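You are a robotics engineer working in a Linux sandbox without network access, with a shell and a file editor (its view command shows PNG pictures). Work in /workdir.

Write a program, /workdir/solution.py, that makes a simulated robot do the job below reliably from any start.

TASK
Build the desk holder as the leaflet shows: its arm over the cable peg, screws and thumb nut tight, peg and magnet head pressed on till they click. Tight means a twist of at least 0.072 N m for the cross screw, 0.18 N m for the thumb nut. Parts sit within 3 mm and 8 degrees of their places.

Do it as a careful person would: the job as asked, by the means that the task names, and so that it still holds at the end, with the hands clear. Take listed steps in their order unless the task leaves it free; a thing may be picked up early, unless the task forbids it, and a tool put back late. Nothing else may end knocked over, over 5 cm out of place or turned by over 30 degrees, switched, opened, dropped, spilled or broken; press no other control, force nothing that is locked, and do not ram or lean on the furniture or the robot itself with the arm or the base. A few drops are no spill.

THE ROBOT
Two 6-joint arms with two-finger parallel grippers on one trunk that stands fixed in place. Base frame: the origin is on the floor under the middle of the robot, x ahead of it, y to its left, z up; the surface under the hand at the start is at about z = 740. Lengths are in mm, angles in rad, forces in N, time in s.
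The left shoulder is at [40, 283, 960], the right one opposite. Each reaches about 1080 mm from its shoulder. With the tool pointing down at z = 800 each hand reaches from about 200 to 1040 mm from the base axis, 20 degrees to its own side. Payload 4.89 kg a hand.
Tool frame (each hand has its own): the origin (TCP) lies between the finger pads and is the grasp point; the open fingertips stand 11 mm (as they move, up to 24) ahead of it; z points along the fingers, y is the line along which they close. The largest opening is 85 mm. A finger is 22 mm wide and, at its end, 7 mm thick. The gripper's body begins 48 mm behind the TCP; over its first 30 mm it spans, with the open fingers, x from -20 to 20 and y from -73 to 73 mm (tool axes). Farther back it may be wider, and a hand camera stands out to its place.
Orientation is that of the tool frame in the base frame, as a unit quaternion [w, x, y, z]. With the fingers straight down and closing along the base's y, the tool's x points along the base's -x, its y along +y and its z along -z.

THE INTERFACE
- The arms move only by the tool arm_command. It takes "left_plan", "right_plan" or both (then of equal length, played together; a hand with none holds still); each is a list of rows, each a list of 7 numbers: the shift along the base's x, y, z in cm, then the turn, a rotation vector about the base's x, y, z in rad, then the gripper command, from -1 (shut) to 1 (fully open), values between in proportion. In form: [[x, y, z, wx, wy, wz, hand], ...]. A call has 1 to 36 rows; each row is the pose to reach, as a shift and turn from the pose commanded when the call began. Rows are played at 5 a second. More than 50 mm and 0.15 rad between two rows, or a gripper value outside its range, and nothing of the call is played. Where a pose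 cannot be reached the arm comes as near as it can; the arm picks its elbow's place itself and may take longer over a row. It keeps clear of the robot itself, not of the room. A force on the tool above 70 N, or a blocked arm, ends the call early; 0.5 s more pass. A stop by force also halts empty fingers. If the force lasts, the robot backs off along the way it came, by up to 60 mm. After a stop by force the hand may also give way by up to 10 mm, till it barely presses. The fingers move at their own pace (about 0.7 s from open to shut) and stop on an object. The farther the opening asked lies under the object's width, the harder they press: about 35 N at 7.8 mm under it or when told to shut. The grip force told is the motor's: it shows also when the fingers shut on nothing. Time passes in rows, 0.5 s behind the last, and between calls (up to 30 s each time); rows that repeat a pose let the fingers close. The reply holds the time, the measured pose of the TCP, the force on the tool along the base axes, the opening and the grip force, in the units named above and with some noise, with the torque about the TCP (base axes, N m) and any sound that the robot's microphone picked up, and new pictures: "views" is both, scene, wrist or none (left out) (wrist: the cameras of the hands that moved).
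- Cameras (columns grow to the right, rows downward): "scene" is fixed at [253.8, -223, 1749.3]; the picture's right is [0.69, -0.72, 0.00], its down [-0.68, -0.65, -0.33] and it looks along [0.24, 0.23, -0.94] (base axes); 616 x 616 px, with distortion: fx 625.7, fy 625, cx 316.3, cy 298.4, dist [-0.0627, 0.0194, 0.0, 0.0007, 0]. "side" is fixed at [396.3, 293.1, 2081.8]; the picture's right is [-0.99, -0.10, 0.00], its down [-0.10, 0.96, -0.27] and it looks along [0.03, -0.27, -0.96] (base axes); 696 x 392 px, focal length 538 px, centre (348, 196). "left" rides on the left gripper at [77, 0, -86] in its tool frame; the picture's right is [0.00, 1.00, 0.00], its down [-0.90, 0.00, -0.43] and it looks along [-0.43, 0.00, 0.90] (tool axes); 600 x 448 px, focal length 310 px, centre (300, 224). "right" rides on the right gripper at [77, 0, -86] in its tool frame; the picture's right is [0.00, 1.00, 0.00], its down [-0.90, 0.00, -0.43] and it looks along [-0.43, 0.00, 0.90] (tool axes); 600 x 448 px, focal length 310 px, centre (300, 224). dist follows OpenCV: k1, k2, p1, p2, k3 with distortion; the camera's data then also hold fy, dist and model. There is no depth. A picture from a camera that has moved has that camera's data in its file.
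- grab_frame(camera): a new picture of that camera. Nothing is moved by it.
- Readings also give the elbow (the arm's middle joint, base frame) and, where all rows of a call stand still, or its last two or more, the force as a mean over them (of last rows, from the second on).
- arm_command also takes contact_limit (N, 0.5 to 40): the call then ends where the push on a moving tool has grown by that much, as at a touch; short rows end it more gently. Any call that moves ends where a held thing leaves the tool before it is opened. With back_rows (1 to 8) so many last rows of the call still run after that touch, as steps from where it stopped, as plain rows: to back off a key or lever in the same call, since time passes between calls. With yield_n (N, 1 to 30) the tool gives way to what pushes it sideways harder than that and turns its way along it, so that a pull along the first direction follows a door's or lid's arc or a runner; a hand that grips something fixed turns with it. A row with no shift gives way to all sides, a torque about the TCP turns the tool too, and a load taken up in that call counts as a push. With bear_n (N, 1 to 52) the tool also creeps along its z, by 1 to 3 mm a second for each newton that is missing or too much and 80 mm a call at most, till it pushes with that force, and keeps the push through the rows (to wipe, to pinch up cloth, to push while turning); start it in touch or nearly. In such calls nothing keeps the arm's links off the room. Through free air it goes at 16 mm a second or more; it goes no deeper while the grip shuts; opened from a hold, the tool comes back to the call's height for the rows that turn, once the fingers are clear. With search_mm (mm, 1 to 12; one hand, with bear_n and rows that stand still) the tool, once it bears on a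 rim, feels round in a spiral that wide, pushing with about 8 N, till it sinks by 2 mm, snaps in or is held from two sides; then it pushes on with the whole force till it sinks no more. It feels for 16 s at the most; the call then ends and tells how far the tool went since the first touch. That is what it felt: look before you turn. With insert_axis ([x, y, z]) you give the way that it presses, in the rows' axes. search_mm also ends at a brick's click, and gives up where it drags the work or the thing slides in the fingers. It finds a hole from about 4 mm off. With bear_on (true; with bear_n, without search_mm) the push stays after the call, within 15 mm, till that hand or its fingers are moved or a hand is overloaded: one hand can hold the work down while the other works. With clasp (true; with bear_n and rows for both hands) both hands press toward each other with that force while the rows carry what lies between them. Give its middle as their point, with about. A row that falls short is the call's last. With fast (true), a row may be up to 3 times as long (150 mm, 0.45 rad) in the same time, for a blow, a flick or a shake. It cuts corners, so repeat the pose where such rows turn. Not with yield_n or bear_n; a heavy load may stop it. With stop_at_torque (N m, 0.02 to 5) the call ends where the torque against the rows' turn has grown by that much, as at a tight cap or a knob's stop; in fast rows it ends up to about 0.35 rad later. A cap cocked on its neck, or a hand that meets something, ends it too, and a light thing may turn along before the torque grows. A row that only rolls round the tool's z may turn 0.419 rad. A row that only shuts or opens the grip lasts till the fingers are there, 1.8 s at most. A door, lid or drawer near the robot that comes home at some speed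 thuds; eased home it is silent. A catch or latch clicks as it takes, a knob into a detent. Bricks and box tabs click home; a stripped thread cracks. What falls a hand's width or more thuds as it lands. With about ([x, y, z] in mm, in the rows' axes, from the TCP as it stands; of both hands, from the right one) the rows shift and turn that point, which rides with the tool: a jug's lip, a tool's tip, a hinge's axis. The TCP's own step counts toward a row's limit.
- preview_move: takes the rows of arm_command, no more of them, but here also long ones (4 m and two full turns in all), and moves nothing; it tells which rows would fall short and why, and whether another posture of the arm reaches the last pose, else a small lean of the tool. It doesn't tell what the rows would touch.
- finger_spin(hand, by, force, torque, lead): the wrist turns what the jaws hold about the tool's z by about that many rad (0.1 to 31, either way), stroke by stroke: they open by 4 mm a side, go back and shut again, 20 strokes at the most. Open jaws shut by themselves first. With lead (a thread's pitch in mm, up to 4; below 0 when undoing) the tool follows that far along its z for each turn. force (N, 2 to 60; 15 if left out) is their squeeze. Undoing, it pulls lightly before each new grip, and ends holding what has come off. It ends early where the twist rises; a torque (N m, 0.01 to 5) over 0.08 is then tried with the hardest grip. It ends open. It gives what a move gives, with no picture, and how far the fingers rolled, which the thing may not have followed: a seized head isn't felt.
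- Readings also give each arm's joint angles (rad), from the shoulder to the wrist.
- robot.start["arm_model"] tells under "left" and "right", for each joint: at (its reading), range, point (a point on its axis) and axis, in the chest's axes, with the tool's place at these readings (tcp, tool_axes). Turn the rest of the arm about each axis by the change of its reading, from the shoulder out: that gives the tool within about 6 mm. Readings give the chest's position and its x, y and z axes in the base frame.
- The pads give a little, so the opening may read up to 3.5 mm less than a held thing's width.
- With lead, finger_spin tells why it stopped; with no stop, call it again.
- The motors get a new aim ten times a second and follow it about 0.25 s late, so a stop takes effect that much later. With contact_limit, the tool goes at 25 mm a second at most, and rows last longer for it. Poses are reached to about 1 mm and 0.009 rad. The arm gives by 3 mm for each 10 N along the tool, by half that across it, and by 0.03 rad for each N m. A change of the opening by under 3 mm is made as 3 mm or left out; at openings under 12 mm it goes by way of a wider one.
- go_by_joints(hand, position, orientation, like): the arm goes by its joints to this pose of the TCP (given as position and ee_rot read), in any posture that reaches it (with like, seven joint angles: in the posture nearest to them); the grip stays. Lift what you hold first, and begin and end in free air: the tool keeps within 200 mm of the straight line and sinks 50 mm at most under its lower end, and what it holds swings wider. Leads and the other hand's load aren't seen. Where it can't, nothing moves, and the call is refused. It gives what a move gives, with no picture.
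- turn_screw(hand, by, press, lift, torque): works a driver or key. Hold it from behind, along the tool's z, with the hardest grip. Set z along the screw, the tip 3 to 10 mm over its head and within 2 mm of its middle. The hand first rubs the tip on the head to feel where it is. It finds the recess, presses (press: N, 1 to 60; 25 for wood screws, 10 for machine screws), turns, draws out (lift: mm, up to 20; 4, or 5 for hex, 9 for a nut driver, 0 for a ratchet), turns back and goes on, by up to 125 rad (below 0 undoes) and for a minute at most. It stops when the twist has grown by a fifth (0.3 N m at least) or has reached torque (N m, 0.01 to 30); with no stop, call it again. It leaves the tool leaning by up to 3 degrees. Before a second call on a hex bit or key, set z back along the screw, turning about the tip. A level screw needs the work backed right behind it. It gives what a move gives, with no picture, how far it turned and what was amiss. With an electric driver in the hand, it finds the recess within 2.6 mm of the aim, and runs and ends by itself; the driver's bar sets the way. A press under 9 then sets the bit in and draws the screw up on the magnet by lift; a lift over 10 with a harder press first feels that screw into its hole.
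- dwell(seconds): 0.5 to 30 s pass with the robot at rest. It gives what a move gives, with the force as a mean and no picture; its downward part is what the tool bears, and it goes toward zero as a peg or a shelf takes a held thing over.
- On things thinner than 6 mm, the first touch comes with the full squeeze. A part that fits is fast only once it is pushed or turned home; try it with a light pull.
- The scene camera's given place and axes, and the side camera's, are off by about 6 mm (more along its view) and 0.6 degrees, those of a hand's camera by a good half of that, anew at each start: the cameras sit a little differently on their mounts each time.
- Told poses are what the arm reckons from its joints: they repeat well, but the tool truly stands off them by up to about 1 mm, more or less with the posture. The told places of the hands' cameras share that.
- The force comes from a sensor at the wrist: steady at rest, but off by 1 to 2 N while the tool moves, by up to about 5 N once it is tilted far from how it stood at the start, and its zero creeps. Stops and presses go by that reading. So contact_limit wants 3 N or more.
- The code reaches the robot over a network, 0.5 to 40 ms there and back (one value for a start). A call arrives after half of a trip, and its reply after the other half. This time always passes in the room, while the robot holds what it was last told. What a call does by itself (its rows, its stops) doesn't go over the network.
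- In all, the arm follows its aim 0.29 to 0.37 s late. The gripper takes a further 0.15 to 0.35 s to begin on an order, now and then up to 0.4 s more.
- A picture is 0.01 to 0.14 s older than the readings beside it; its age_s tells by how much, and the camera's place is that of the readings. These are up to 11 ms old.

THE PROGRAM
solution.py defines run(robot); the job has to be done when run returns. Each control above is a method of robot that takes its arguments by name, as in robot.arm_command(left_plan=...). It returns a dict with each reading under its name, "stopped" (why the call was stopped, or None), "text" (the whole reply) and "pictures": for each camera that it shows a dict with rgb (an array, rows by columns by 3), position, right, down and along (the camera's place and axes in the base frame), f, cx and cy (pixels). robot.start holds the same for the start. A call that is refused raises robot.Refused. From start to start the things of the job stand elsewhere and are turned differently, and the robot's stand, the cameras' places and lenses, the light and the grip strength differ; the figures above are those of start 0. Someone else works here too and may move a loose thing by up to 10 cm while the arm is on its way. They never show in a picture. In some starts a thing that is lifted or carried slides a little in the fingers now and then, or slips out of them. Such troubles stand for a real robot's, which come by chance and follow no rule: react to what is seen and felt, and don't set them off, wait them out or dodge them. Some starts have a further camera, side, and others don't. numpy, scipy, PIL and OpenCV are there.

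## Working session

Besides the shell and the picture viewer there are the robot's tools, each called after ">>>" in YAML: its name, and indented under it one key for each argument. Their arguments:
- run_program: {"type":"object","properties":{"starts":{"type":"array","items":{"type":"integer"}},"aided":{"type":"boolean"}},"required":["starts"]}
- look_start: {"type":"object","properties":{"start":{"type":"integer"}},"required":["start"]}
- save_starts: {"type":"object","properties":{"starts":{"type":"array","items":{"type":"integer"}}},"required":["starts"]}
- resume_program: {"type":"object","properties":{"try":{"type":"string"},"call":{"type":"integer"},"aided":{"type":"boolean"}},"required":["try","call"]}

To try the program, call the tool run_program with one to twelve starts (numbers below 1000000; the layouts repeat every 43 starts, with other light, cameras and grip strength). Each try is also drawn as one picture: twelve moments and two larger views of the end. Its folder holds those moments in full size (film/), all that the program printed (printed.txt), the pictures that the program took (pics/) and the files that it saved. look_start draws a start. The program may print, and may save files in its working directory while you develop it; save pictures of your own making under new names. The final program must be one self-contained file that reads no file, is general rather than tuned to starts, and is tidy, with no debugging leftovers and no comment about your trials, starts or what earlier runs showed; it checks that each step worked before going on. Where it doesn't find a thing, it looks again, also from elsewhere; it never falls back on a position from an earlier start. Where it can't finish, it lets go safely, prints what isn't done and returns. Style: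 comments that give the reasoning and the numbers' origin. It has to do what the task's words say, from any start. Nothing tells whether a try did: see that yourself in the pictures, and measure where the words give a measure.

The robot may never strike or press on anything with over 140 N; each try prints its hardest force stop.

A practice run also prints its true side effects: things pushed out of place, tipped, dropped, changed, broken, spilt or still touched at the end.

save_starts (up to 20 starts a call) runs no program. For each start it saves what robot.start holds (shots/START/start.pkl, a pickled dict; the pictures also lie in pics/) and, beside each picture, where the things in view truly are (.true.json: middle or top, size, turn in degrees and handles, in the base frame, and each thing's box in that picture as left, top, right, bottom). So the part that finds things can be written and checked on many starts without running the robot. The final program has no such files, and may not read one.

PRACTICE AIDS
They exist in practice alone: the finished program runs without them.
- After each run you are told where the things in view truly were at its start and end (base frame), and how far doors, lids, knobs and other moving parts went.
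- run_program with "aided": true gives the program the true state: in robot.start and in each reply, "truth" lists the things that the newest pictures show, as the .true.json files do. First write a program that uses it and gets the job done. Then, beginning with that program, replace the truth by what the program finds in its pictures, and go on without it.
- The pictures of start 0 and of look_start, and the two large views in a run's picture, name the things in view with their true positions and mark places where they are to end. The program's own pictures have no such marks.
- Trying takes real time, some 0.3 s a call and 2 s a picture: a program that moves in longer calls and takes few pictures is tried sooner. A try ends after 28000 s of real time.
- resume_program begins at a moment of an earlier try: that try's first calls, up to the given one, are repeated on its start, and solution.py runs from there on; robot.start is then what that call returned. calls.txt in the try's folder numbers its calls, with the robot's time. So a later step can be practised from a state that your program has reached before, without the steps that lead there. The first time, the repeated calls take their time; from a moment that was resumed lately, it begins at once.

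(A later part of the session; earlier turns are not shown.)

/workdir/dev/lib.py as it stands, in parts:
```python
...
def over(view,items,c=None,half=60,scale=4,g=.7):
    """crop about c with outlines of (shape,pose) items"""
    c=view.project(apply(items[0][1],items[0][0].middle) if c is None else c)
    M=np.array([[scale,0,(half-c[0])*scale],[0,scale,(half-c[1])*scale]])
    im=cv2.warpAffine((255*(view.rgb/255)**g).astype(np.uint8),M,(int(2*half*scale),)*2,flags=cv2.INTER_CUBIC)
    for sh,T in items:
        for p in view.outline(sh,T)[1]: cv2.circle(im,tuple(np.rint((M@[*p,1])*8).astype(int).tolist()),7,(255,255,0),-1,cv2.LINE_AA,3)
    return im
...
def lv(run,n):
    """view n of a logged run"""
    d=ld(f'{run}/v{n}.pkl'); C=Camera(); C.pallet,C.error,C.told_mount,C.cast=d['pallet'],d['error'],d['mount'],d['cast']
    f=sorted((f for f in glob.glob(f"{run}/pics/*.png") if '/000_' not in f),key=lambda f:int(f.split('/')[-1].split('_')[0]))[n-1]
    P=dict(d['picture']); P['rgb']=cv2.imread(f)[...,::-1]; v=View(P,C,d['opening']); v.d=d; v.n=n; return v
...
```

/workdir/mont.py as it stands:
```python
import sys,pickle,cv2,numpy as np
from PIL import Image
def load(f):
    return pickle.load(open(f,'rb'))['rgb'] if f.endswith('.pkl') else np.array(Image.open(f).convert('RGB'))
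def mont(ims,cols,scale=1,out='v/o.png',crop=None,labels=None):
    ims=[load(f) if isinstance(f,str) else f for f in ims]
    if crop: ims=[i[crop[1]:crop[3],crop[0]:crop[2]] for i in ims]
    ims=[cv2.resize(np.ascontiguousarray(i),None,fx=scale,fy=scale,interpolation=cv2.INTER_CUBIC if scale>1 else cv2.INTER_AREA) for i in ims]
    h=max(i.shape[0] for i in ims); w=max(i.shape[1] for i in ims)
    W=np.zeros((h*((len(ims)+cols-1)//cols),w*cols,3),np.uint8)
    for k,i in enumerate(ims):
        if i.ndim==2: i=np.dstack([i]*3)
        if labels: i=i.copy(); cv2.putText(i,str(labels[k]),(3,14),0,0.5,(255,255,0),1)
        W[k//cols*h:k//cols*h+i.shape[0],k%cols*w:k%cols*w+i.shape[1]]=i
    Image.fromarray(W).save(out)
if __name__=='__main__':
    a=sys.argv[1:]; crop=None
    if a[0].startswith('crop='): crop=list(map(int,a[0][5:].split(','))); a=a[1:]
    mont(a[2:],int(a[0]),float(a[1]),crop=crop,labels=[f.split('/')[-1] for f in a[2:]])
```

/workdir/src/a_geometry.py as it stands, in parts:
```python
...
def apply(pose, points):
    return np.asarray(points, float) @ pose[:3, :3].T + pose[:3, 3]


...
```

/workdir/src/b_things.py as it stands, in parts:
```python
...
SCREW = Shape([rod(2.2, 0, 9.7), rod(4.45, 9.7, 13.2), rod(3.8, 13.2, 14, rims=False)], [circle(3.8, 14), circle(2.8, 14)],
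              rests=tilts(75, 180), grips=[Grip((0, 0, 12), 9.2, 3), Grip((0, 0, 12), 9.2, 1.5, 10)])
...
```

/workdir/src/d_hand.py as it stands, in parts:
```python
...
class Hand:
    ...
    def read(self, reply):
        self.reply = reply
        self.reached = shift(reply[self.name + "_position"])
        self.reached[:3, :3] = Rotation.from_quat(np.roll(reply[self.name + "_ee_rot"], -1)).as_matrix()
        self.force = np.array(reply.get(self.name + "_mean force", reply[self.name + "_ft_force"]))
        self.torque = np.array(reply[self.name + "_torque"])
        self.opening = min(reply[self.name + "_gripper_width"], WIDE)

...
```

>>> run_program:
  starts: [11,13,19,20,23,24,26,27,28,29,30,31]
  aided: true

```text
start 11: the program ran to its end; ended at 877 s after 781 calls; force stops 0; side effects: none; picture: runs/029_start11/film.png
truly, at the start (base frame, mm): flanged column middle [605.0, 246.0, 815.0], turned -45.0 degrees; foot cover middle [326.0, 305.0, 759.0], turned -91.0 degrees; holder arm middle [560.0, -60.0, 773.0], turned -90.0 degrees; nylon washer middle [445.0, -60.0, 762.0], turned -90.0 degrees; cross screw middle [465.0, 190.0, 771.0], turned -90.0 degrees; thumb nut middle [620.0, 95.0, 759.0], turned -21.0 degrees; magnet head middle [376.0, -222.0, 761.0], turned 28.0 degrees; cable peg middle [449.0, -18.0, 764.0], turned -156.0 degrees; red-sealed box middle [656.0, 533.0, 807.0], turned -90.0 degrees; green-sealed box middle [598.0, 535.0, 807.0], turned -90.0 degrees; blue-sealed box middle [714.0, 535.0, 807.0], turned -90.0 degrees; cross screwdriver middle [503.0, 328.0, 854.0], turned 81.0 degrees; orange-sealed box middle [772.0, 533.0, 807.0], turned -90.0 degrees; ribbed foam stand middle [685.0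, 535.0, 757.0], turned -90.0 degrees; desk holder leaflet middle [793.0, 179.0, 873.0], turned -94.0 degrees; weighted base middle [525.0, 70.0, 758.0], turned -90.0 degrees
truly, at the end (base frame, mm): flanged column middle [549.0, 70.0, 824.0], turned -90.0 degrees; foot cover middle [326.0, 305.0, 759.0], turned -90.0 degrees; holder arm middle [560.0, -60.0, 773.0], turned -90.0 degrees; nylon washer middle [445.0, -60.0, 762.0], turned -90.0 degrees; cross screw middle [510.0, 146.0, 755.0], turned 53.0 degrees; thumb nut middle [620.0, 95.0, 759.0], turned -21.0 degrees; magnet head middle [376.0, -222.0, 761.0], turned 28.0 degrees; cable peg middle [496.0, 70.0, 766.0], turned -155.0 degrees; green-sealed box middle [598.0, 535.0, 807.0], turned -90.0 degrees; red-sealed box middle [656.0, 533.0, 807.0], turned -90.0 degrees; cross screwdriver middle [503.0, 328.0, 854.0], turned 81.0 degrees; blue-sealed box middle [714.0, 535.0, 807.0], turned -90.0 degrees; ribbed foam stand middle [685.0, 535.0, 757.0], turned -90.0 degrees
truly, parts that move: export carton right bottom flap turns from 90 (shut) to 0 (open) degrees: -0 at the start, -0 to -0 on the way, -0 at the end; export carton back bottom flap turns from 90 (shut) to 0 (open) degrees: 0 at the start, 0 to 0 on the way, 0 at the end
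Starting over with setting the first screw in: stopped in row 6 (left hand): the held thing left the tool; the
Starting over with setting the first screw in: the fingers missed the screw
Starting over with setting the first screw in: there is no room for the hand
Starting over with setting the first screw in: there is no room for the hand
Starting over with setting the first screw in: there is no room for the hand
Starting over with setting the first screw in: there is no room for the hand
Starting over with setting the first screw in: there is no room for the hand
Stopped at setting the first screw in: the screw was not found.  Not done: setting the first screw in, setting

start 13: the program ran to its end; ended at 903 s after 830 calls; force stops 0; side effects: none; picture: runs/029_start13/film.png
truly, at the start (base frame, mm): flanged column middle [459.0, 184.0, 815.0], turned 8.0 degrees; foot cover middle [392.0, 302.0, 759.0], turned -143.0 degrees; holder arm middle [610.0, -10.0, 773.0], turned -90.0 degrees; nylon washer middle [495.0, -10.0, 762.0], turned -90.0 degrees; cross screw middle [515.0, 290.0, 771.0], turned -90.0 degrees; cross screw middle [515.0, 240.0, 771.0], turned -90.0 degrees; thumb nut middle [674.0, -146.0, 759.0], turned 65.0 degrees; magnet head middle [444.0, -175.0, 761.0], turned -178.0 degrees; cable peg middle [663.0, 159.0, 764.0], turned -25.0 degrees; cross screwdriver middle [553.0, 378.0, 854.0], turned 81.0 degrees; green-sealed box middle [648.0, 585.0, 807.0], turned -90.0 degrees; red-sealed box middle [706.0, 583.0, 807.0], turned -90.0 degrees; weighted base middle [575.0, 120.0, 758.0], turned -90.0 degrees; blue-sealed box middle [764.0, 585.0, 807.0], turned -90.0 degrees; desk holder pallet middle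 [535.0, 120.0, 781.0], turned -90.0 degrees; desk holder leaflet middle [863.0, 146.0, 873.0], turned -83.0 degrees
truly, at the end (base frame, mm): flanged column middle [599.0, 120.0, 824.0], turned -90.0 degrees; foot cover middle [392.0, 302.0, 759.0], turned -143.0 degrees; holder arm middle [610.0, -10.0, 773.0], turned -90.0 degrees; nylon washer middle [495.0, -10.0, 762.0], turned -90.0 degrees; cross screw middle [515.0, 290.0, 771.0], turned -90.0 degrees; cross screw middle [527.0, 228.0, 755.0], turned -132.0 degrees; thumb nut middle [674.0, -146.0, 759.0], turned 65.0 degrees; magnet head middle [444.0, -175.0, 761.0], turned -178.0 degrees; cable peg middle [546.0, 120.0, 766.0], turned -24.0 degrees; green-sealed box middle [648.0, 585.0, 807.0], turned -90.0 degrees; cross screwdriver middle [553.0, 378.0, 854.0], turned 81.0 degrees; red-sealed box middle [706.0, 583.0, 807.0], turned -90.0 degrees; blue-sealed box middle [764.0, 585.0, 807.0], turned -90.0 degrees
truly, parts that move: export carton right bottom flap turns from 90 (shut) to 0 (open) degrees: -0 at the start, -0 to -0 on the way, -0 at the end
Starting over with setting the column in its pocket: the column has shifted in the fingers
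Starting over with setting the first screw in: stopped in row 4 (left hand): the held thing left the tool; the
Starting over with setting the first screw in: there is no room to grip the screw
Starting over with setting the first screw in: there is no room to grip the screw
Starting over with setting the first screw in: there is no room to grip the screw
Starting over with setting the first screw in: there is no room to grip the screw
Starting over with setting the first screw in: there is no room to grip the screw
Starting over with setting the first screw in: the fingers missed the screw
Starting over with setting the first screw in: the fingers missed the screw
Starting over with setting the first screw in: the fingers missed the screw
Starting over with setting the first screw in: the fingers missed the screw
Stopped at setting the first screw in: it failed each time.  Not done: setting the first screw in, setting the

start 19: the program ran to its end; ended at 1474 s after 727 calls; force stops 0; side effects: none; picture: runs/029_start19/film.png
truly, at the start (base frame, mm): flanged column middle [681.0, 244.0, 815.0], turned 46.0 degrees; foot cover middle [632.0, 139.0, 759.0], turned -164.0 degrees; holder arm middle [660.0, -110.0, 773.0], turned -90.0 degrees; nylon washer middle [545.0, -110.0, 762.0], turned -90.0 degrees; cross screw middle [565.0, 190.0, 771.0], turned -90.0 degrees; cross screw middle [565.0, 140.0, 771.0], turned -90.0 degrees; thumb nut middle [448.0, -219.0, 759.0], turned 95.0 degrees; magnet head middle [615.0, -210.0, 761.0], turned 18.0 degrees; cable peg middle [447.0, -22.0, 764.0], turned -117.0 degrees; cross screwdriver middle [603.0, 279.0, 854.0], turned 81.0 degrees; green-sealed box middle [698.0, 485.0,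 807.0], turned -90.0 degrees; red-sealed box middle [756.0, 483.0, 807.0], turned -90.0 degrees; blue-sealed box middle [814.0, 485.0, 807.0], turned -90.0 degrees; ribbed foam stand middle [785.0, 485.0, 757.0], turned -90.0 degrees; orange-sealed box middle [872.0, 483.0, 807.0], turned -90.0 degrees; weighted base middle [625.0, 20.0, 758.0], turned -90.0 degrees
truly, at the end (base frame, mm): flanged column middle [650.0, 20.0, 824.0], turned 90.0 degrees; foot cover middle [650.0, 21.0, 768.0], turned -90.0 degrees; holder arm middle [624.0, 20.0, 879.0], turned -90.0 degrees; nylon washer middle [651.0, 20.0, 878.0], turned -90.0 degrees; thumb nut middle [650.0, 20.0, 887.0], turned 76.0 degrees; magnet head middle [598.0, 20.0, 892.0], turned 18.0 degrees; cable peg middle [597.0, 20.0, 766.0], turned -122.0 degrees; green-sealed box middle [698.0, 485.0, 807.0], turned -90.0 degrees
Starting over with setting the column in its pocket: the column has shifted in the fingers
Starting over with tightening the screws: the screwdriver slipped
Starting over with screwing the thumb nut tight: the thumb nut is no longer where it was
The desk holder is built.

start 20: the program ran to its end; ended at 1618 s after 768 calls; force stops 0; side effects: none; picture: runs/029_start20/film.png
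truly, at the start (base frame, mm): flanged column middle [385.0, 131.0, 815.0], turned -77.0 degrees; foot cover middle [369.0, 367.0, 759.0], turned -3.0 degrees; holder arm middle [560.0, -10.0, 773.0], turned -90.0 degrees; nylon washer middle [445.0, -10.0, 762.0], turned -90.0 degrees; cross screw middle [465.0, 290.0, 771.0], turned -90.0 degrees; cross screw middle [465.0, 240.0, 771.0], turned -90.0 degrees; thumb nut middle [377.0, -157.0, 759.0], turned -148.0 degrees; magnet head middle [522.0, -90.0, 761.0], turned 103.0 degrees; cable peg middle [567.0, 333.0, 764.0], turned 15.0 degrees; cross screwdriver middle [503.0, 378.0, 854.0], turned 81.0 degrees; green-sealed box middle [598.0, 585.0, 807.0], turned -90.0 degrees; red-sealed box middle [656.0, 583.0, 807.0], turned -90.0 degrees; blue-sealed box middle [714.0, 585.0, 807.0], turned -90.0 degrees; orange-sealed box middle [772.0, 583.0, 807.0], turned -90.0 degrees; desk holder leaflet middle [777.0, 78.0, 873.0], turned -91.0 degrees; ribbed foam stand middle [685.0, 585.0, 757.0], turned -90.0 degrees
truly, at the end (base frame, mm): flanged column middle [550.0, 120.0, 824.0], turned -89.0 degrees; foot cover middle [550.0, 120.0, 768.0], turned -90.0 degrees; holder arm middle [525.0, 120.0, 879.0], turned -90.0 degrees; nylon washer middle [550.0, 120.0, 878.0], turned -83.0 degrees; thumb nut middle [550.0, 120.0, 887.0], turned -160.0 degrees; magnet head middle [498.0, 120.0, 892.0], turned 109.0 degrees; cable peg middle [497.0, 120.0, 766.0], turned 15.0 degrees; green-sealed box middle [598.0, 585.0, 807.0], turned -90.0 degrees; cross screwdriver middle [505.0, 381.0, 854.0], turned 113.0 degrees; red-sealed box middle [656.0, 583.0, 807.0], turned -90.0 degrees; blue-sealed box middle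 [714.0, 585.0, 807.0], turned -90.0 degrees; export carton right bottom flap middle [600.0, 805.0, 744.0], turned to -0.0 degrees (shut 90.0, open 0.0); ribbed foam stand middle [685.0, 585.0, 757.0], turned -90.0 degrees; export carton back bottom flap middle [596.0, 835.0, 751.0], turned to 0.0 degrees (shut 90.0, open 0.0)
truly, parts that move: export carton right bottom flap turns from 90 (shut) to 0 (open) degrees: -0 at the start, -0 to -0 on the way, -0 at the end; export carton back bottom flap turns from 90 (shut) to 0 (open) degrees: 0 at the start, 0 to 0 on the way, 0 at the end
Starting over with setting the column in its pocket: the column has shifted in the fingers
Starting over with tightening the screws: the screwdriver slipped
The desk holder is built.

start 23: the program ran to its end; ended at 1675 s after 797 calls; force stops 0; side effects: none; picture: runs/029_start23/film.png
truly, at the start (base frame, mm): flanged column middle [683.0, 182.0, 815.0], turned 106.0 degrees; foot cover middle [437.0, 209.0, 759.0], turned -141.0 degrees; holder arm middle [610.0, -160.0, 773.0], turned -90.0 degrees; nylon washer middle [495.0, -160.0, 762.0], turned -90.0 degrees; cross screw middle [515.0, 140.0, 771.0], turned -90.0 degrees; cross screw middle [515.0, 90.0, 771.0], turned -90.0 degrees; thumb nut middle [384.0, 42.0, 759.0], turned 173.0 degrees; magnet head middle [463.0, -36.0, 761.0], turned -143.0 degrees; cable peg middle [599.0, 184.0, 764.0], turned 91.0 degrees; cross screwdriver middle [553.0, 228.0, 854.0], turned 81.0 degrees; green-sealed box middle [648.0, 435.0, 807.0], turned -90.0 degrees; red-sealed box middle [706.0, 433.0, 807.0], turned -90.0 degrees; blue-sealed box middle [764.0, 435.0, 807.0], turned -90.0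 degrees; ribbed foam stand middle [735.0, 435.0, 757.0], turned -90.0 degrees; orange-sealed box middle [822.0, 433.0, 807.0], turned -90.0 degrees; weighted base middle [575.0, -30.0, 758.0], turned -90.0 degrees
truly, at the end (base frame, mm): flanged column middle [599.0, -30.0, 824.0], turned 90.0 degrees; foot cover middle [600.0, -30.0, 768.0], turned -90.0 degrees; holder arm middle [574.0, -30.0, 879.0], turned -90.0 degrees; nylon washer middle [600.0, -30.0, 878.0], turned -90.0 degrees; cross screw middle [600.0, -59.0, 763.0], turned 53.0 degrees; cross screw middle [600.0, -1.0, 763.0], turned 62.0 degrees; thumb nut middle [599.0, -30.0, 887.0], turned 143.0 degrees; magnet head middle [548.0, -30.0, 892.0], turned -138.0 degrees; cable peg middle [547.0, -30.0, 766.0], turned 92.0 degrees; export carton back bottom flap middle [646.0, 685.0, 751.0], turned to 0.0 degrees (shut 90.0, open 0.0); green-sealed box middle [648.0, 435.0, 807.0], turned -90.0 degrees; export carton right bottom flap middle [650.0, 655.0, 744.0], turned to -0.0 degrees (shut 90.0, open 0.0)
truly, parts that move: export carton back bottom flap turns from 90 (shut) to 0 (open) degrees: 0 at the start, 0 to 0 on the way, 0 at the end; export carton right bottom flap turns from 90 (shut) to 0 (open) degrees: -0 at the start, -0 to -0 on the way, -0 at the end
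The desk holder is built.

start 24: the program ran to its end; ended at 1560 s after 691 calls; force stops 0; side effects: none; picture: runs/029_start24/film.png
truly, at the start (base frame, mm): flanged column middle [344.0, 117.0, 815.0], turned 48.0 degrees; foot cover middle [526.0, 254.0, 759.0], turned -111.0 degrees; holder arm middle [510.0, -60.0, 773.0], turned -90.0 degrees; nylon washer middle [395.0, -60.0, 762.0], turned -90.0 degrees; cross screw middle [415.0, 240.0, 771.0], turned -90.0 degrees; cross screw middle [415.0, 190.0, 771.0], turned -90.0 degrees; thumb nut middle [589.0, -97.0, 759.0], turned 100.0 degrees; magnet head middle [382.0, -137.0, 761.0], turned -70.0 degrees; cable peg middle [446.0, -90.0, 764.0], turned 160.0 degrees; cross screwdriver middle [453.0, 328.0, 854.0], turned 81.0 degrees; orange-sealed box middle [722.0, 533.0, 807.0], turned -90.0 degrees; blue-sealed box middle [664.0, 535.0, 807.0], turned -90.0 degrees; red-sealed box middle [606.0, 533.0, 807.0], turned -90.0 degrees; green-sealed box middle [548.0, 535.0, 807.0], turned -90.0 degrees; desk holder leaflet middle [768.0, 43.0, 873.0], turned -96.0 degrees; ribbed foam stand middle [635.0, 535.0, 757.0], turned -90.0 degrees
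truly, at the end (base frame, mm): flanged column middle [500.0, 70.0, 824.0], turned 90.0 degrees; foot cover middle [500.0, 69.0, 768.0], turned 90.0 degrees; holder arm middle [474.0, 69.0, 879.0], turned -90.0 degrees; nylon washer middle [500.0, 70.0, 878.0], turned -89.0 degrees; thumb nut middle [500.0, 70.0, 887.0], turned 81.0 degrees; magnet head middle [448.0, 69.0, 892.0], turned -40.0 degrees; cable peg middle [447.0, 70.0, 766.0], turned 161.0 degrees; green-sealed box middle [548.0, 535.0, 807.0], turned -90.0 degrees; red-sealed box middle [606.0, 533.0, 807.0], turned -90.0 degrees; blue-sealed box middle [664.0, 535.0, 807.0], turned -90.0 degrees; cross screwdriver middle [453.0, 328.0, 854.0], turned 81.0 degrees; export carton back bottom flap middle [546.0, 785.0, 751.0], turned to 0.0 degrees (shut 90.0, open 0.0); ribbed foam stand middle [635.0, 535.0, 757.0], turned -90.0 degrees; orange-sealed box middle [722.0, 533.0, 807.0], turned -90.0 degrees; export carton back wall middle [660.0, 785.0, 751.0], turned to 178.0 degrees (shut 90.0, open 0.0)
truly, parts that move: export carton back bottom flap turns from 90 (shut) to 0 (open) degrees: 0 at the start, 0 to 0 on the way, 0 at the end; export carton right bottom flap turns from 90 (shut) to 0 (open) degrees: -0 at the start, -0 to -0 on the way, -0 at the end; export carton back wall turns from 90 (shut) to 0 (open) degrees: 178 at the start, 178 to 178 on the way, 178 at the end
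Starting over with setting the column in its pocket: the column has shifted in the fingers
Starting over with setting the column in its pocket: stopped in row 8 (left hand): the held thing left the too
The desk holder is built.

start 26: the program ran to its end; ended at 1389 s after 610 calls; force stops 0; side effects: none; picture: runs/029_start26/film.png
truly, at the start (base frame, mm): flanged column middle [567.0, 82.0, 815.0], turned 111.0 degrees; foot cover middle [455.0, -131.0, 759.0], turned -162.0 degrees; holder arm middle [610.0, -210.0, 773.0], turned -90.0 degrees; nylon washer middle [495.0, -210.0, 762.0], turned -90.0 degrees; cross screw middle [515.0, 90.0, 771.0], turned -90.0 degrees; cross screw middle [515.0, 40.0, 771.0], turned -90.0 degrees; thumb nut middle [505.0, -264.0, 759.0], turned -109.0 degrees; magnet head middle [417.0, -220.0, 761.0], turned 91.0 degrees; cable peg middle [443.0, -308.0, 764.0], turned -65.0 degrees; cross screwdriver middle [553.0, 178.0, 854.0], turned 81.0 degrees; weighted base middle [575.0, -80.0, 758.0], turned -90.0 degrees; desk holder pallet middle [535.0, -80.0, 781.0], turned -90.0 degrees; desk holder leaflet middle [854.0, -120.0, 873.0], turned -86.0 degrees; green-sealed box middle [648.0, 385.0, 807.0], turned -90.0 degrees; red-sealed box middle [706.0, 383.0, 807.0], turned -90.0 degrees
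truly, at the end (base frame, mm): flanged column middle [600.0, -80.0, 824.0], turned 90.0 degrees; foot cover middle [600.0, -80.0, 768.0], turned -90.0 degrees; holder arm middle [575.0, -80.0, 879.0], turned -90.0 degrees; nylon washer middle [600.0, -81.0, 878.0], turned -90.0 degrees; thumb nut middle [600.0, -80.0, 887.0], turned -133.0 degrees; magnet head middle [548.0, -80.0, 892.0], turned 85.0 degrees; cable peg middle [547.0, -80.0, 766.0], turned -64.0 degrees; export carton back bottom flap middle [646.0, 635.0, 751.0], turned to 0.0 degrees (shut 90.0, open 0.0); green-sealed box middle [648.0, 385.0, 807.0], turned -90.0 degrees
truly, parts that move: export carton back bottom flap turns from 90 (shut) to 0 (open) degrees: 0 at the start, 0 to 0 on the way, 0 at the end; export carton right bottom flap turns from 90 (shut) to 0 (open) degrees: -0 at the start, -0 to -0 on the way, -0 at the end
The desk holder is built.

start 27: the program ran to its end; ended at 1530 s after 681 calls; force stops 0; side effects: none; picture: runs/029_start27/film.png
truly, at the start (base frame, mm): flanged column middle [277.0, 99.0, 815.0], turned 28.0 degrees; foot cover middle [294.0, -92.0, 759.0], turned 56.0 degrees; holder arm middle [510.0, -210.0, 773.0], turned -90.0 degrees; nylon washer middle [395.0, -210.0, 762.0], turned -90.0 degrees; cross screw middle [415.0, 40.0, 771.0], turned -90.0 degrees; thumb nut middle [580.0, -138.0, 759.0], turned -56.0 degrees; magnet head middle [378.0, -399.0, 756.0], turned -9.0 degrees; cable peg middle [587.0, -88.0, 764.0], turned -24.0 degrees; cross screwdriver middle [453.0, 179.0, 854.0], turned 81.0 degrees; red-sealed box middle [606.0, 383.0, 807.0], turned -90.0 degrees; blue-sealed box middle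 [664.0, 385.0, 807.0], turned -90.0 degrees; green-sealed box middle [548.0, 385.0, 807.0], turned -90.0 degrees; orange-sealed box middle [722.0, 383.0, 807.0], turned -90.0 degrees; ribbed foam stand middle [635.0, 385.0, 757.0], turned -90.0 degrees; desk holder leaflet middle [733.0, -138.0, 873.0], turned -92.0 degrees; weighted base middle [475.0, -80.0, 758.0], turned -90.0 degrees
truly, at the end (base frame, mm): flanged column middle [500.0, -79.0, 824.0], turned -90.0 degrees; foot cover middle [500.0, -80.0, 768.0], turned -90.0 degrees; holder arm middle [474.0, -79.0, 879.0], turned -91.0 degrees; nylon washer middle [500.0, -80.0, 878.0], turned -87.0 degrees; thumb nut middle [500.0, -79.0, 887.0], turned -70.0 degrees; magnet head middle [448.0, -79.0, 892.0], turned 37.0 degrees; cable peg middle [447.0, -79.0, 766.0], turned -26.0 degrees; export carton back bottom flap middle [546.0, 635.0, 751.0], turned to 0.0 degrees (shut 90.0, open 0.0); export carton right bottom flap middle [550.0, 605.0, 744.0], turned to -0.0 degrees (shut 90.0, open 0.0); green-sealed box middle [548.0, 385.0, 807.0], turned -90.0 degrees; export carton front bottom flap middle [546.0, 785.0, 742.0], turned to 0.0 degrees (shut 90.0, open 0.0); export carton left bottom flap middle [550.0, 815.0, 748.0], turned to 0.0 degrees (shut 90.0, open 0.0); export carton back wall middle [660.0, 635.0, 751.0], turned to 178.0 degrees (shut 90.0, open 0.0); red-sealed box middle [606.0, 383.0, 807.0], turned -90.0 degrees
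truly, parts that move: export carton back bottom flap turns from 90 (shut) to 0 (open) degrees: 0 at the start, 0 to 0 on the way, 0 at the end; export carton right bottom flap turns from 90 (shut) to 0 (open) degrees: -0 at the start, -0 to -0 on the way, -0 at the end; export carton front bottom flap turns from 90 (shut) to 0 (open) degrees: 0 at the start, 0 to 0 on the way, 0 at the end; export carton left bottom flap turns from 90 (shut) to 0 (open) degrees: 0 at the start, 0 to 0 on the way, 0 at the end; export carton back wall turns from 90 (shut) to 0 (open) degrees: 178 at the start, 178 to 178 on the way, 178 at the end; export carton right wall turns from 90 (shut) to 0 (open) degrees: 2 at the start, 2 to 2 on the way, 2 at the end
Starting over with sliding the foot cover on: the foot cover has shifted in the fingers
The desk holder is built.

start 28: the program ran to its end; ended at 1725 s after 822 calls; force stops 0; side effects: none; picture: runs/029_start28/film.png
truly, at the start (base frame, mm): flanged column middle [406.0, -12.0, 815.0], turned 168.0 degrees; foot cover middle [289.0, 147.0, 759.0], turned -17.0 degrees; holder arm middle [510.0, -60.0, 773.0], turned -90.0 degrees; nylon washer middle [395.0, -60.0, 762.0], turned -90.0 degrees; cross screw middle [415.0, 240.0, 771.0], turned -90.0 degrees; cross screw middle [415.0, 190.0, 771.0], turned -90.0 degrees; thumb nut middle [289.0, -1.0, 759.0], turned 19.0 degrees; magnet head middle [570.0, 72.0, 761.0], turned 167.0 degrees; cable peg middle [365.0, -142.0, 764.0], turned -19.0 degrees; cross screwdriver middle [453.0, 328.0, 854.0], turned 81.0 degrees; weighted base middle [475.0, 70.0, 758.0], turned -90.0 degrees; desk holder pallet middle [435.0, 70.0, 781.0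], turned -90.0 degrees; desk holder leaflet middle [767.0, 15.0, 873.0], turned -80.0 degrees; green-sealed box middle [548.0, 535.0, 807.0], turned -90.0 degrees; red-sealed box middle [606.0, 533.0, 807.0], turned -90.0 degrees; blue-sealed box middle [664.0, 535.0, 807.0], turned -90.0 degrees
truly, at the end (base frame, mm): flanged column middle [500.0, 70.0, 824.0], turned -90.0 degrees; foot cover middle [500.0, 70.0, 768.0], turned -90.0 degrees; holder arm middle [475.0, 70.0, 879.0], turned -90.0 degrees; nylon washer middle [500.0, 70.0, 878.0], turned -90.0 degrees; cross screw middle [500.0, 41.0, 763.0], turned 6.0 degrees; thumb nut middle [500.0, 70.0, 887.0], turned -1.0 degrees; magnet head middle [448.0, 70.0, 892.0], turned 170.0 degrees; cable peg middle [447.0, 70.0, 766.0], turned -14.0 degrees; green-sealed box middle [548.0, 535.0, 807.0], turned -90.0 degrees; red-sealed box middle [606.0, 533.0, 807.0], turned -90.0 degrees; blue-sealed box middle [664.0, 535.0, 807.0], turned -90.0 degrees; export carton right bottom flap middle [550.0, 755.0, 744.0], turned to -0.0 degrees (shut 90.0, open 0.0); cross screwdriver middle [456.0, 327.0, 854.0], turned 110.0 degrees; export carton back bottom flap middle [546.0, 785.0, 751.0], turned to 0.0 degrees (shut 90.0, open 0.0); ribbed foam stand middle [635.0, 535.0, 757.0], turned -90.0 degrees; orange-sealed box middle [722.0, 533.0, 807.0], turned -90.0 degrees
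truly, parts that move: export carton back bottom flap turns from 90 (shut) to 0 (open) degrees: 0 at the start, 0 to 0 on the way, 0 at the end; export carton right bottom flap turns from 90 (shut) to 0 (open) degrees: -0 at the start, -0 to -0 on the way, -0 at the end
Starting over with setting the second screw in: stopped in row 4 (left hand): the held thing left the tool; th
Starting over with tightening the screws: the screwdriver slipped
Starting over with pressing on the magnet head: stopped in row 7 (left hand): the held thing left the tool; th
The desk holder is built.

start 29: the program ran to its end; ended at 1446 s after 655 calls; force stops 0; side effects: none; picture: runs/029_start29/film.png
truly, at the start (base frame, mm): flanged column middle [594.0, -175.0, 815.0], turned 85.0 degrees; foot cover middle [342.0, 85.0, 759.0], turned -80.0 degrees; holder arm middle [510.0, -160.0, 773.0], turned -90.0 degrees; nylon washer middle [395.0, -160.0, 762.0], turned -90.0 degrees; cross screw middle [415.0, 140.0, 771.0], turned -90.0 degrees; cross screw middle [415.0, 90.0, 771.0], turned -90.0 degrees; thumb nut middle [395.0, -313.0, 759.0], turned 33.0 degrees; magnet head middle [503.0, -296.0, 761.0], turned 91.0 degrees; cable peg middle [430.0, 45.0, 764.0], turned 156.0 degrees; cross screwdriver middle [453.0, 228.0, 854.0], turned 81.0 degrees; desk holder leaflet middle [769.0, 0.0, 873.0], turned -89.0 degrees; weighted base middle [475.0, -30.0, 758.0], turned -90.0 degrees; green-sealed box middle [548.0, 435.0, 807.0], turned -90.0 degrees; red-sealed box middle [606.0, 433.0, 807.0], turned -90.0 degrees; desk holder pallet middle [435.0, -30.0, 781.0], turned -90.0 degrees; blue-sealed box middle [664.0, 435.0, 807.0], turned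 -90.0 degrees
truly, at the end (base frame, mm): flanged column middle [500.0, -30.0, 824.0], turned 90.0 degrees; foot cover middle [499.0, -30.0, 768.0], turned -90.0 degrees; holder arm middle [474.0, -30.0, 879.0], turned -91.0 degrees; nylon washer middle [500.0, -31.0, 878.0], turned -76.0 degrees; thumb nut middle [500.0, -30.0, 887.0], turned 17.0 degrees; magnet head middle [448.0, -30.0, 892.0], turned 120.0 degrees; cable peg middle [447.0, -30.0, 766.0], turned 156.0 degrees; export carton back bottom flap middle [546.0, 685.0, 751.0], turned to 0.0 degrees (shut 90.0, open 0.0); green-sealed box middle [548.0, 435.0, 807.0], turned -90.0 degrees; export carton right bottom flap middle [550.0, 655.0, 744.0], turned to -0.0 degrees (shut 90.0, open 0.0); red-sealed box middle [606.0, 433.0, 807.0], turned -90.0 degrees; export carton back wall middle [660.0, 685.0, 751.0], turned to 178.0 degrees (shut 90.0, open 0.0); blue-sealed box middle [664.0, 435.0, 807.0], turned -90.0 degrees; export carton left bottom flap middle [550.0, 865.0, 748.0], turned to 0.0 degrees (shut 90.0, open 0.0)
truly, parts that move: export carton back bottom flap turns from 90 (shut) to 0 (open) degrees: 0 at the start, 0 to 0 on the way, 0 at the end; export carton right bottom flap turns from 90 (shut) to 0 (open) degrees: -0 at the start, -0 to -0 on the way, -0 at the end; export carton back wall turns from 90 (shut) to 0 (open) degrees: 178 at the start, 178 to 178 on the way, 178 at the end; export carton right wall turns from 90 (shut) to 0 (open) degrees: 2 at the start, 2 to 2 on the way, 2 at the end; export carton left bottom flap turns from 90 (shut) to 0 (open) degrees: 0 at the start, 0 to 0 on the way, 0 at the end
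Starting over with setting the column in its pocket: the column has shifted in the fingers
The desk holder is built.

start 30: the program ran to its end; ended at 1751 s after 827 calls; force stops 0; side effects: none; picture: runs/029_start30/film.png
truly, at the start (base frame, mm): flanged column middle [464.0, 103.0, 815.0], turned 179.0 degrees; foot cover middle [357.0, 201.0, 759.0], turned -179.0 degrees; holder arm middle [560.0, -110.0, 773.0], turned -90.0 degrees; nylon washer middle [445.0, -110.0, 762.0], turned -90.0 degrees; cross screw middle [465.0, 190.0, 771.0], turned -90.0 degrees; cross screw middle [465.0, 140.0, 771.0], turned -90.0 degrees; thumb nut middle [490.0, -190.0, 759.0], turned -105.0 degrees; magnet head middle [407.0, -263.0, 761.0], turned 169.0 degrees; cable peg middle [352.0, -65.0, 764.0], turned 21.0 degrees; cross screwdriver middle [503.0, 278.0, 854.0], turned 81.0 degrees; weighted base middle [525.0, 20.0, 758.0], turned -90.0 degrees; desk holder pallet middle [485.0, 20.0, 781.0], turned -90.0 degrees; green-sealed box middle [598.0, 485.0, 807.0], turned -90.0 degrees; desk holder leaflet middle [821.0, 10.0, 873.0], turned -86.0 degrees; red-sealed box middle [656.0, 483.0, 807.0], turned -90.0 degrees; blue-sealed box middle [714.0, 485.0, 807.0], turned -90.0 degrees
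truly, at the end (base frame, mm): flanged column middle [550.0, 20.0, 824.0], turned -90.0 degrees; foot cover middle [550.0, 20.0, 768.0], turned 90.0 degrees; holder arm middle [524.0, 20.0, 879.0], turned -90.0 degrees; nylon washer middle [550.0, 19.0, 878.0], turned -91.0 degrees; thumb nut middle [550.0, 20.0, 887.0], turned -116.0 degrees; magnet head middle [498.0, 20.0, 892.0], turned 172.0 degrees; cable peg middle [497.0, 20.0, 766.0], turned 16.0 degrees; green-sealed box middle [598.0, 485.0, 807.0], turned -90.0 degrees; red-sealed box middle [656.0, 483.0, 807.0], turned -90.0 degrees; blue-sealed box middle [714.0, 485.0, 807.0], turned -90.0 degrees; cross screwdriver middle [508.0, 275.0, 854.0], turned 43.0 degrees
truly, parts that move: export carton back bottom flap turns from 90 (shut) to 0 (open) degrees: 0 at the start, 0 to 0 on the way, 0 at the end; export carton right bottom flap turns from 90 (shut) to 0 (open) degrees: -0 at the start, -0 to -0 on the way, -0 at the end
Starting over with setting the column in its pocket: the column has shifted in the fingers
Starting over with setting the second screw in: stopped in row 5 (right hand): the held thing left the tool; t
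Starting over with tightening the screws: stopped in row 10 (right hand): the held thing left the tool; the co
Starting over with pressing on the magnet head: the magnet head is no longer where it was
The desk holder is built.

start 31: the program ran to its end; ended at 1567 s after 753 calls; force stops 0; side effects: none; picture: runs/029_start31/film.png
truly, at the start (base frame, mm): flanged column middle [459.0, -31.0, 815.0], turned -169.0 degrees; foot cover middle [440.0, 68.0, 759.0], turned 30.0 degrees; holder arm middle [610.0, -160.0, 773.0], turned -90.0 degrees; nylon washer middle [495.0, -160.0, 762.0], turned -90.0 degrees; cross screw middle [515.0, 140.0, 771.0], turned -90.0 degrees; cross screw middle [515.0, 90.0, 771.0], turned -90.0 degrees; thumb nut middle [681.0, -88.0, 759.0], turned -141.0 degrees; magnet head middle [443.0, -264.0, 761.0], turned 70.0 degrees; cable peg middle [555.0, 96.0, 764.0], turned -166.0 degrees; cross screwdriver middle [553.0, 228.0, 854.0], turned 81.0 degrees; green-sealed box middle [648.0, 435.0, 807.0], turned -90.0 degrees; red-sealed box middle [706.0, 433.0, 807.0], turned -90.0 degrees; blue-sealed box middle [764.0, 435.0, 807.0], turned -90.0 degrees; orange-sealed box middle [822.0, 433.0, 807.0], turned -90.0 degrees; ribbed foam stand middle [735.0, 435.0, 757.0], turned -90.0 degrees; weighted base middle [575.0, -30.0, 758.0], turned -90.0 degrees
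truly, at the end (base frame, mm): flanged column middle [600.0, -29.0, 824.0], turned 90.0 degrees; foot cover middle [600.0, -29.0, 768.0], turned 90.0 degrees; holder arm middle [574.0, -29.0, 879.0], turned -90.0 degrees; nylon washer middle [600.0, -30.0, 878.0], turned -90.0 degrees; cross screw middle [600.0, -59.0, 763.0], turned 15.0 degrees; cross screw middle [600.0, -1.0, 763.0], turned 64.0 degrees; thumb nut middle [600.0, -29.0, 887.0], turned -167.0 degrees; magnet head middle [548.0, -29.0, 892.0], turned 77.0 degrees; cable peg middle [547.0, -30.0, 766.0], turned -167.0 degrees; export carton back bottom flap middle [646.0, 685.0, 751.0], turned to 0.0 degrees (shut 90.0, open 0.0); green-sealed box middle [648.0, 435.0, 807.0], turned -90.0 degrees; export carton right bottom flap middle [650.0, 655.0, 744.0], turned to -0.0 degrees (shut 90.0, open 0.0)
truly, parts that move: export carton back bottom flap turns from 90 (shut) to 0 (open) degrees: 0 at the start, 0 to 0 on the way, 0 at the end; export carton right bottom flap turns from 90 (shut) to 0 (open) degrees: -0 at the start, -0 to -0 on the way, -0 at the end
Starting over with setting the column in its pocket: the column has shifted in the fingers
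Starting over with setting the column in its pocket: stopped in row 6 (right hand): the held thing left the to
Starting over with tightening the screws: stopped in row 6 (right hand): the held thing left the tool; the com
Starting over with tightening the screws: stopped in row 7 (right hand): the held thing left the tool; the com
Starting over with pressing on the magnet head: stopped in row 3 (right hand): the held thing left the tool; t
The desk holder is built.
```

```bash
cd /workdir; grep -E "INJECT|PRINT Start" runs/029_start*/log.txt | sed 's/runs.029_start//; s/.log.txt//; s/PRINT Starting over with//; s/; the commanded.*//; s/stopped in row//' | grep -v -E "no room|missed" | cut -c1-130; ./lg 029 11 "=====.*first screw" 30 190 "track|check_hold|preview"
```

```text
11:  213  setting the first screw in:  6 (left hand): the held thing left the tool
13:  141 INJECT slide column 6.0 18.1
13:  143  setting the column in its pocket: the column has shifted in the fingers
13:  253  setting the first screw in:  4 (left hand): the held thing left the tool
19:  161 INJECT slide column 6.0 17.6
19:  163  setting the column in its pocket: the column has shifted in the fingers
19:  388 INJECT slide screwdriver 32.0 19.6
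19:  392  tightening the screws: the screwdriver slipped
19: 1184  screwing the thumb nut tight: the thumb nut is no longer where it was
20:  167 INJECT slide column 18.0 18.0
20:  168  setting the column in its pocket: the column has shifted in the fingers
20:  400 INJECT slide screwdriver 46.0 20.1
20:  403  tightening the screws: the screwdriver slipped
24:  156 INJECT slide column 18.0 17.5
24:  158  setting the column in its pocket: the column has shifted in the fingers
24:  169  setting the column in its pocket:  8 (left hand): the held thing left the tool
27: 1006  sliding the foot cover on: the foot cover has shifted in the fingers
28:  305  setting the second screw in:  4 (left hand): the held thing left the tool
28:  458 INJECT slide screwdriver 46.0 19.9
28:  461  tightening the screws: the screwdriver slipped
28: 1657  pressing on the magnet head:  7 (left hand): the held thing left the tool
29:  135 INJECT slide column 12.0 17.9
29:  136  setting the column in its pocket: the column has shifted in the fingers
30:  144 INJECT slide column 18.0 18.0
30:  145  setting the column in its pocket: the column has shifted in the fingers
30:  315  setting the second screw in:  5 (right hand): the held thing left the tool
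30:  464 INJECT slide screwdriver 8.0 29.2
30:  478  tightening the screws:  10 (right hand): the held thing left the tool
30: 1676  pressing on the magnet head: the magnet head is no longer where it was
31:  128 INJECT slide column 6.0 17.7
31:  130  setting the column in its pocket: the column has shifted in the fingers
31:  138  setting the column in its pocket:  6 (right hand): the held thing left the tool
31:  343  tightening the screws:  6 (right hand): the held thing left the tool
31:  398  tightening the screws:  7 (right hand): the held thing left the tool
31: 1492  pressing on the magnet head:  3 (right hand): the held thing left the tool
  174 ===== setting the first screw in #138 cpu 28
  180 measure [column] -> -0.45 [fit(64.7 0.3 8.5 t0.0 y-0.2) s0.80 m937 fit(64.8 0.3 8.4 t0.1 y-0.1) s0.80 m936] v28 true(64 1 72 t0)
  188 inspect [screw] -> mid(-20.1 120.2 19.0 t0.0 y0.0) s0.65 v30 true(-20 170 19 t0)(-20 120 19 t0)
  188 plan [screw] left pick[-14 127 44 lean -18 18 spin 45] put[69 37 42 lean -22 13 spin 60] open23 grip(0, 0, 12)/3 final=1 v30
  209 pick [screw] v31 (-20.0 120.3 12.0 t0.0 y45.0) w8.9
  213    #169 {cl: 9} p [524.2, 138.7, 836.4] F [-0.6, 0.5, -0.6] T 0.03 w 0.0 ['the held thing left the tool']
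  220 measure [column] -> -0.01 [fit(64.6 0.2 9.0 t0.1 y-0.1) s0.76 m766 fit(64.6 0.2 9.0 t0.1 y-0.1) s0.76 m767] v33 true(64 0 72 t0)
  227 inspect [screw] v35 true(-20 170 20 t0)(20 80 5 t76)
  227 candidates [screw] -> [fit(23.9 74.9 2.1 t75.0 y161.9) s0.48 m86] v35
  236 inspect [screw] -> mid(19.9 80.8 3.9 t75.0 y152.4) s0.52 v37 true(20 80 4 t76)
  236 plan [screw] left pick[18 89 29 lean -19 -6 spin -74] put[-26 99 33 lean 53 -14 spin -105] open23 grip(0, 0, 12)/1.5 final=0 v37
  253 !! pick Retry the fingers missed the screw v38 
  259 measure [column] -> 0.02 [fit(64.8 0.2 9.0 t0.1 y-0.1) s0.77 m870 fit(64.9 0.2 8.9 t0.2 y-0.1) s0.77 m872] v40 true(64 0 72 t0)
  265 inspect [screw] -> mid(25.0 77.2 3.9 t75.0 y-124.4) s0.48 v42 true(25 76 3 t75)
  265 plan [screw] v42
  278 measure [column] -> -0.01 [fit(64.7 0.2 9.0 t0.1 y-0.1) s0.77 m879 fit(64.7 0.2 9.0 t0.1 y-0.1) s0.77 m879] v44 true(64 0 72 t0)
  284 inspect [screw] -> mid(24.8 76.7 3.9 t75.0 y-168.0) s0.49 v46 true(25 76 3 t75)
  284 plan [screw] v46
  297 measure [column] -> 0.10 [fit(64.6 0.2 9.1 t0.1 y-0.1) s0.77 m879 fit(64.6 0.2 9.2 t0.1 y-0.1) s0.78 m881] v48 true(64 0 72 t0)
  303 inspect [screw] -> mid(25.2 76.7 3.9 t75.0 y139.8) s0.49 v50 true(25 76 3 t75)
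  303 plan [screw] v50
  316 measure [column] -> -0.14 [fit(64.7 0.1 8.9 t0.1 y-0.1) s0.77 m873 fit(64.7 0.1 8.7 t0.1 y-0.1) s0.77 m871] v52 true(64 0 72 t0)
  323 inspect [screw] v54 true(25 76 3 t75)
  323 candidates [screw] -> [fit(31.7 78.1 2.1 t75.0 y-123.0) s0.47 m87 fit(210.3 22.0 -0.6 t75.0 y-174.2) s0.27 m8] v54
  334 inspect [screw] v56 true(-20 170 19 t0)(25 76 3 t75)
  342 inspect [screw] v58 true(25 76 3 t75)
  350 inspect [screw] v60 true(-20 170 19 t0)(25 76 3 t75)
  362 candidates [screw] -> [fit(31.9 78.6 2.1 t75.0 y141.3) s0.46 m83 fit(337.9 -117.2 -9.9 t75.0 y83.0) s0.45 m21 fit(293.1 -86.7 -4.9 t104.8 y134.2) s0.41 m24] v64
  376 inspect [screw] -> mid(25.4 77.1 3.9 t75.0 y142.1) s0.49 v66 true(25 76 3 t75)
  376 plan [screw] v66
```

```bash
cd /workdir && ./lg 029 13 "=====.*first screw" 44 190 "track|check_hold|preview"
```

```text
  221 ===== setting the first screw in #178 cpu 39
  226 measure [column] -> -0.23 [fit(64.6 0.5 8.8 t0.1 y0.2) s0.70 m812 fit(64.7 0.5 8.7 t0.1 y0.2) s0.70 m819] v33 true(64 0 73 t0)
  233 inspect [screw] -> mid(-19.7 120.1 19.0 t0.0 y-0.0) s0.56 v35 true(-20 170 19 t0)(-20 120 19 t0)
  233 plan [screw] left pick[-12 125 44 lean -12 22 spin 30] put[69 38 42 lean -22 12 spin 60] open23 grip(0, 0, 12)/3 final=1 v35
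  250 pick [screw] v36 (-19.8 120.1 12.0 t0.0 y30.0) w9.2
  253    #209 {cl: 9} p [539.2, 225.6, 836.3] F [-0.3, 1.0, -0.8] T 0.06 w 0.0 ['the held thing left the tool']
  259 measure [column] -> 0.00 [fit(64.5 0.6 9.0 t0.1 y0.1) s0.68 m703 fit(64.5 0.6 9.0 t0.2 y0.1) s0.68 m707] v38 true(64 0 72 t0)
  266 inspect [screw] v40 true(-20 170 19 t0)(-8 119 3 t75)
  266 candidates [screw] -> [fit(-4.3 112.7 1.9 t82.6 y122.3) s0.39 m35 fit(-29.4 -153.6 2.1 t75.0 y98.7) s0.30 m4] v40
  275 inspect [screw] -> mid(-6.4 120.7 3.9 t75.0 y130.5) s0.33 v42 true(-20 170 19 t0)(-8 119 3 t75)
  275 plan [screw] v42
  295 measure [column] -> -0.16 [fit(64.7 0.6 8.8 t0.2 y0.2) s0.67 m687 fit(64.6 0.6 8.9 t0.3 y0.2) s0.67 m692] v44 true(64 0 72 t0)
  303 inspect [screw] -> mid(-7.2 115.0 3.9 t75.0 y127.9) s0.38 v46 true(-20 170 19 t0)(-6 115 3 t75)
  303 plan [screw] v46
  322 measure [column] -> -0.46 [fit(64.7 0.7 8.5 t0.1 y0.2) s0.73 m783 fit(64.7 0.7 8.6 t0.1 y0.2) s0.73 m784] v48 true(64 0 72 t0)
  330 inspect [screw] v50 true(-20 170 19 t0)(-7 113 3 t75)
  330 candidates [screw] -> [fit(-6.7 106.6 2.1 t75.0 y47.7) s0.38 m60] v50
  340 inspect [screw] v52 true(-20 170 19 t0)(-7 113 3 t75)
  346 inspect [screw] v54 true(-20 170 19 t0)(-7 113 3 t75)
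  358 candidates [screw] -> [fit(-6.3 106.3 2.5 t56.8 y88.4) s0.52 m90] v58
  369 inspect [screw] v60 true(-20 170 19 t0)(-7 113 3 t75)
  376 inspect [screw] v62 true(-20 170 19 t0)(-7 113 3 t75)
  382 candidates [screw] -> [fit(-1.1 121.0 2.1 t75.0 y-128.2) s0.36 m23] v64
  392 inspect [screw] v66 true(-20 170 19 t0)(-7 113 3 t75)
  400 candidates [screw] -> [fit(-6.9 106.3 2.1 t75.0 y49.4) s0.36 m54] v68
  410 inspect [screw] v70 true(-20 170 19 t0)(-7 113 3 t75)
  418 candidates [screw] -> [fit(-3.9 123.3 2.1 t75.0 y-66.1) s0.43 m30 fit(-37.9 -125.3 -0.4 t60.1 y158.8) s0.31 m8] v72
  426 inspect [screw] -> mid(-7.2 113.1 2.6 t86.3 y81.0) s0.42 v74 true(-20 170 19 t0)(-7 113 3 t75)
  426 plan [screw] v74
  445 measure [column] -> -0.19 [fit(64.7 0.6 8.8 t0.2 y0.2) s0.73 m777 fit(64.7 0.7 8.9 t0.2 y0.2) s0.73 m777] v76 true(64 0 72 t0)
  453 inspect [screw] v78 true(-20 170 19 t0)(-7 110 3 t75)
  453 candidates [screw] -> [fit(-7.1 103.1 2.1 t75.0 y54.6) s0.36 m49] v78
  463 inspect [screw] -> mid(-6.7 110.1 2.3 t79.1 y167.2) s0.43 v80 true(-20 170 19 t0)(-7 110 3 t75)
  463 plan [screw] v80
  483 measure [column] -> -0.20 [fit(64.7 0.7 8.8 t0.2 y0.5) s0.65 m645 fit(64.7 0.8 8.9 t0.3 y0.4) s0.65 m648] v82 true(64 0 72 t0)
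  490 inspect [screw] v84 true(-20 170 19 t0)(-8 108 3 t75)
  490 candidates [screw] -> [fit(-7.4 101.6 2.1 t75.0 y141.7) s0.39 m61] v84
  498 inspect [screw] v86 true(-20 170 19 t0)(-8 108 3 t75)
  505 inspect [screw] v88 true(-20 170 19 t0)(-8 108 3 t75)
  516 candidates [screw] -> [fit(-7.5 101.5 2.6 t58.1 y96.9) s0.45 m68 fit(204.8 127.1 -10.6 t58.9 y-0.8) s0.30 m12] v92
  528 inspect [screw] v94 true(-20 170 19 t0)(-8 108 3 t75)
  536 inspect [screw] v96 true(-20 170 19 t0)(-8 108 3 t75)
  542 inspect [screw] v98 true(-20 170 19 t0)(-8 108 3 t75)
  548 candidates [screw] -> [fit(-7.5 101.7 2.1 t75.0 y50.4) s0.45 m31] v100
```

```bash
cd /workdir && for f in runs/02[5-9]_*/log.txt; do awk -v r=${f:5:11} '/plan \[screw\]/{ if ($0 ~ /final=0/) {p=$0; sub(/.*pick/,"pick",p); sub(/grip\(0, 0, 12\)/,"",p); sub(/final=0/,"",p); gsub(/ spin -?[0-9]*/,"",p); on=1; s=""} else if ($0 ~ /None/) n++ ; next} on&&/ pick /{w=$NF; s=s" "w; if ($0~/Retry/){print r,p,"MISS";on=0}} on&&/lower/{s=s" "$NF} on&&/set_down|PRINT/{print r,p,s,($0~/Retry|PRINT/?"FAIL":"");on=0} END{if(n)print r,"noplan",n}' $f; done | cut -c1-150
```

```text
029_start11 pick[18 89 29 lean -19 -6] put[-26 99 33 lean 53 -14] open23 /1.5  v37 MISS
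029_start11 noplan 5
029_start13 noplan 5
029_start28 pick[38 162 27 lean 5 40] put[-25 151 37 lean 34 -9] open23 /3  v41  w9.1 1.10 
029_start30 pick[-10 210 28 lean 22 -20] put[-1 159 33 lean 23 39] open23 /3  v42  w9.2 0.08 
```

```bash
cd /workdir && cat > /tmp/x.py <<'E'
exec(open('/workdir/dev/lib.py').read())
ims=[]
for r,ns,m in (('runs/029_start11',(36,37,38),38),('runs/029_start11',(41,42),43),('runs/029_start13',(41,42,46),43)):
    T=lv(r,m).d['poses'][2]
    for n in ns:
        v=lv(r,n); ims.append(over(v,[(SCREW,T)] if n!=46 else [],apply(T,SCREW.middle),half=36,scale=4))
mont(ims,4,1)
E
python3 /tmp/x.py
```

```text
(no output)
```

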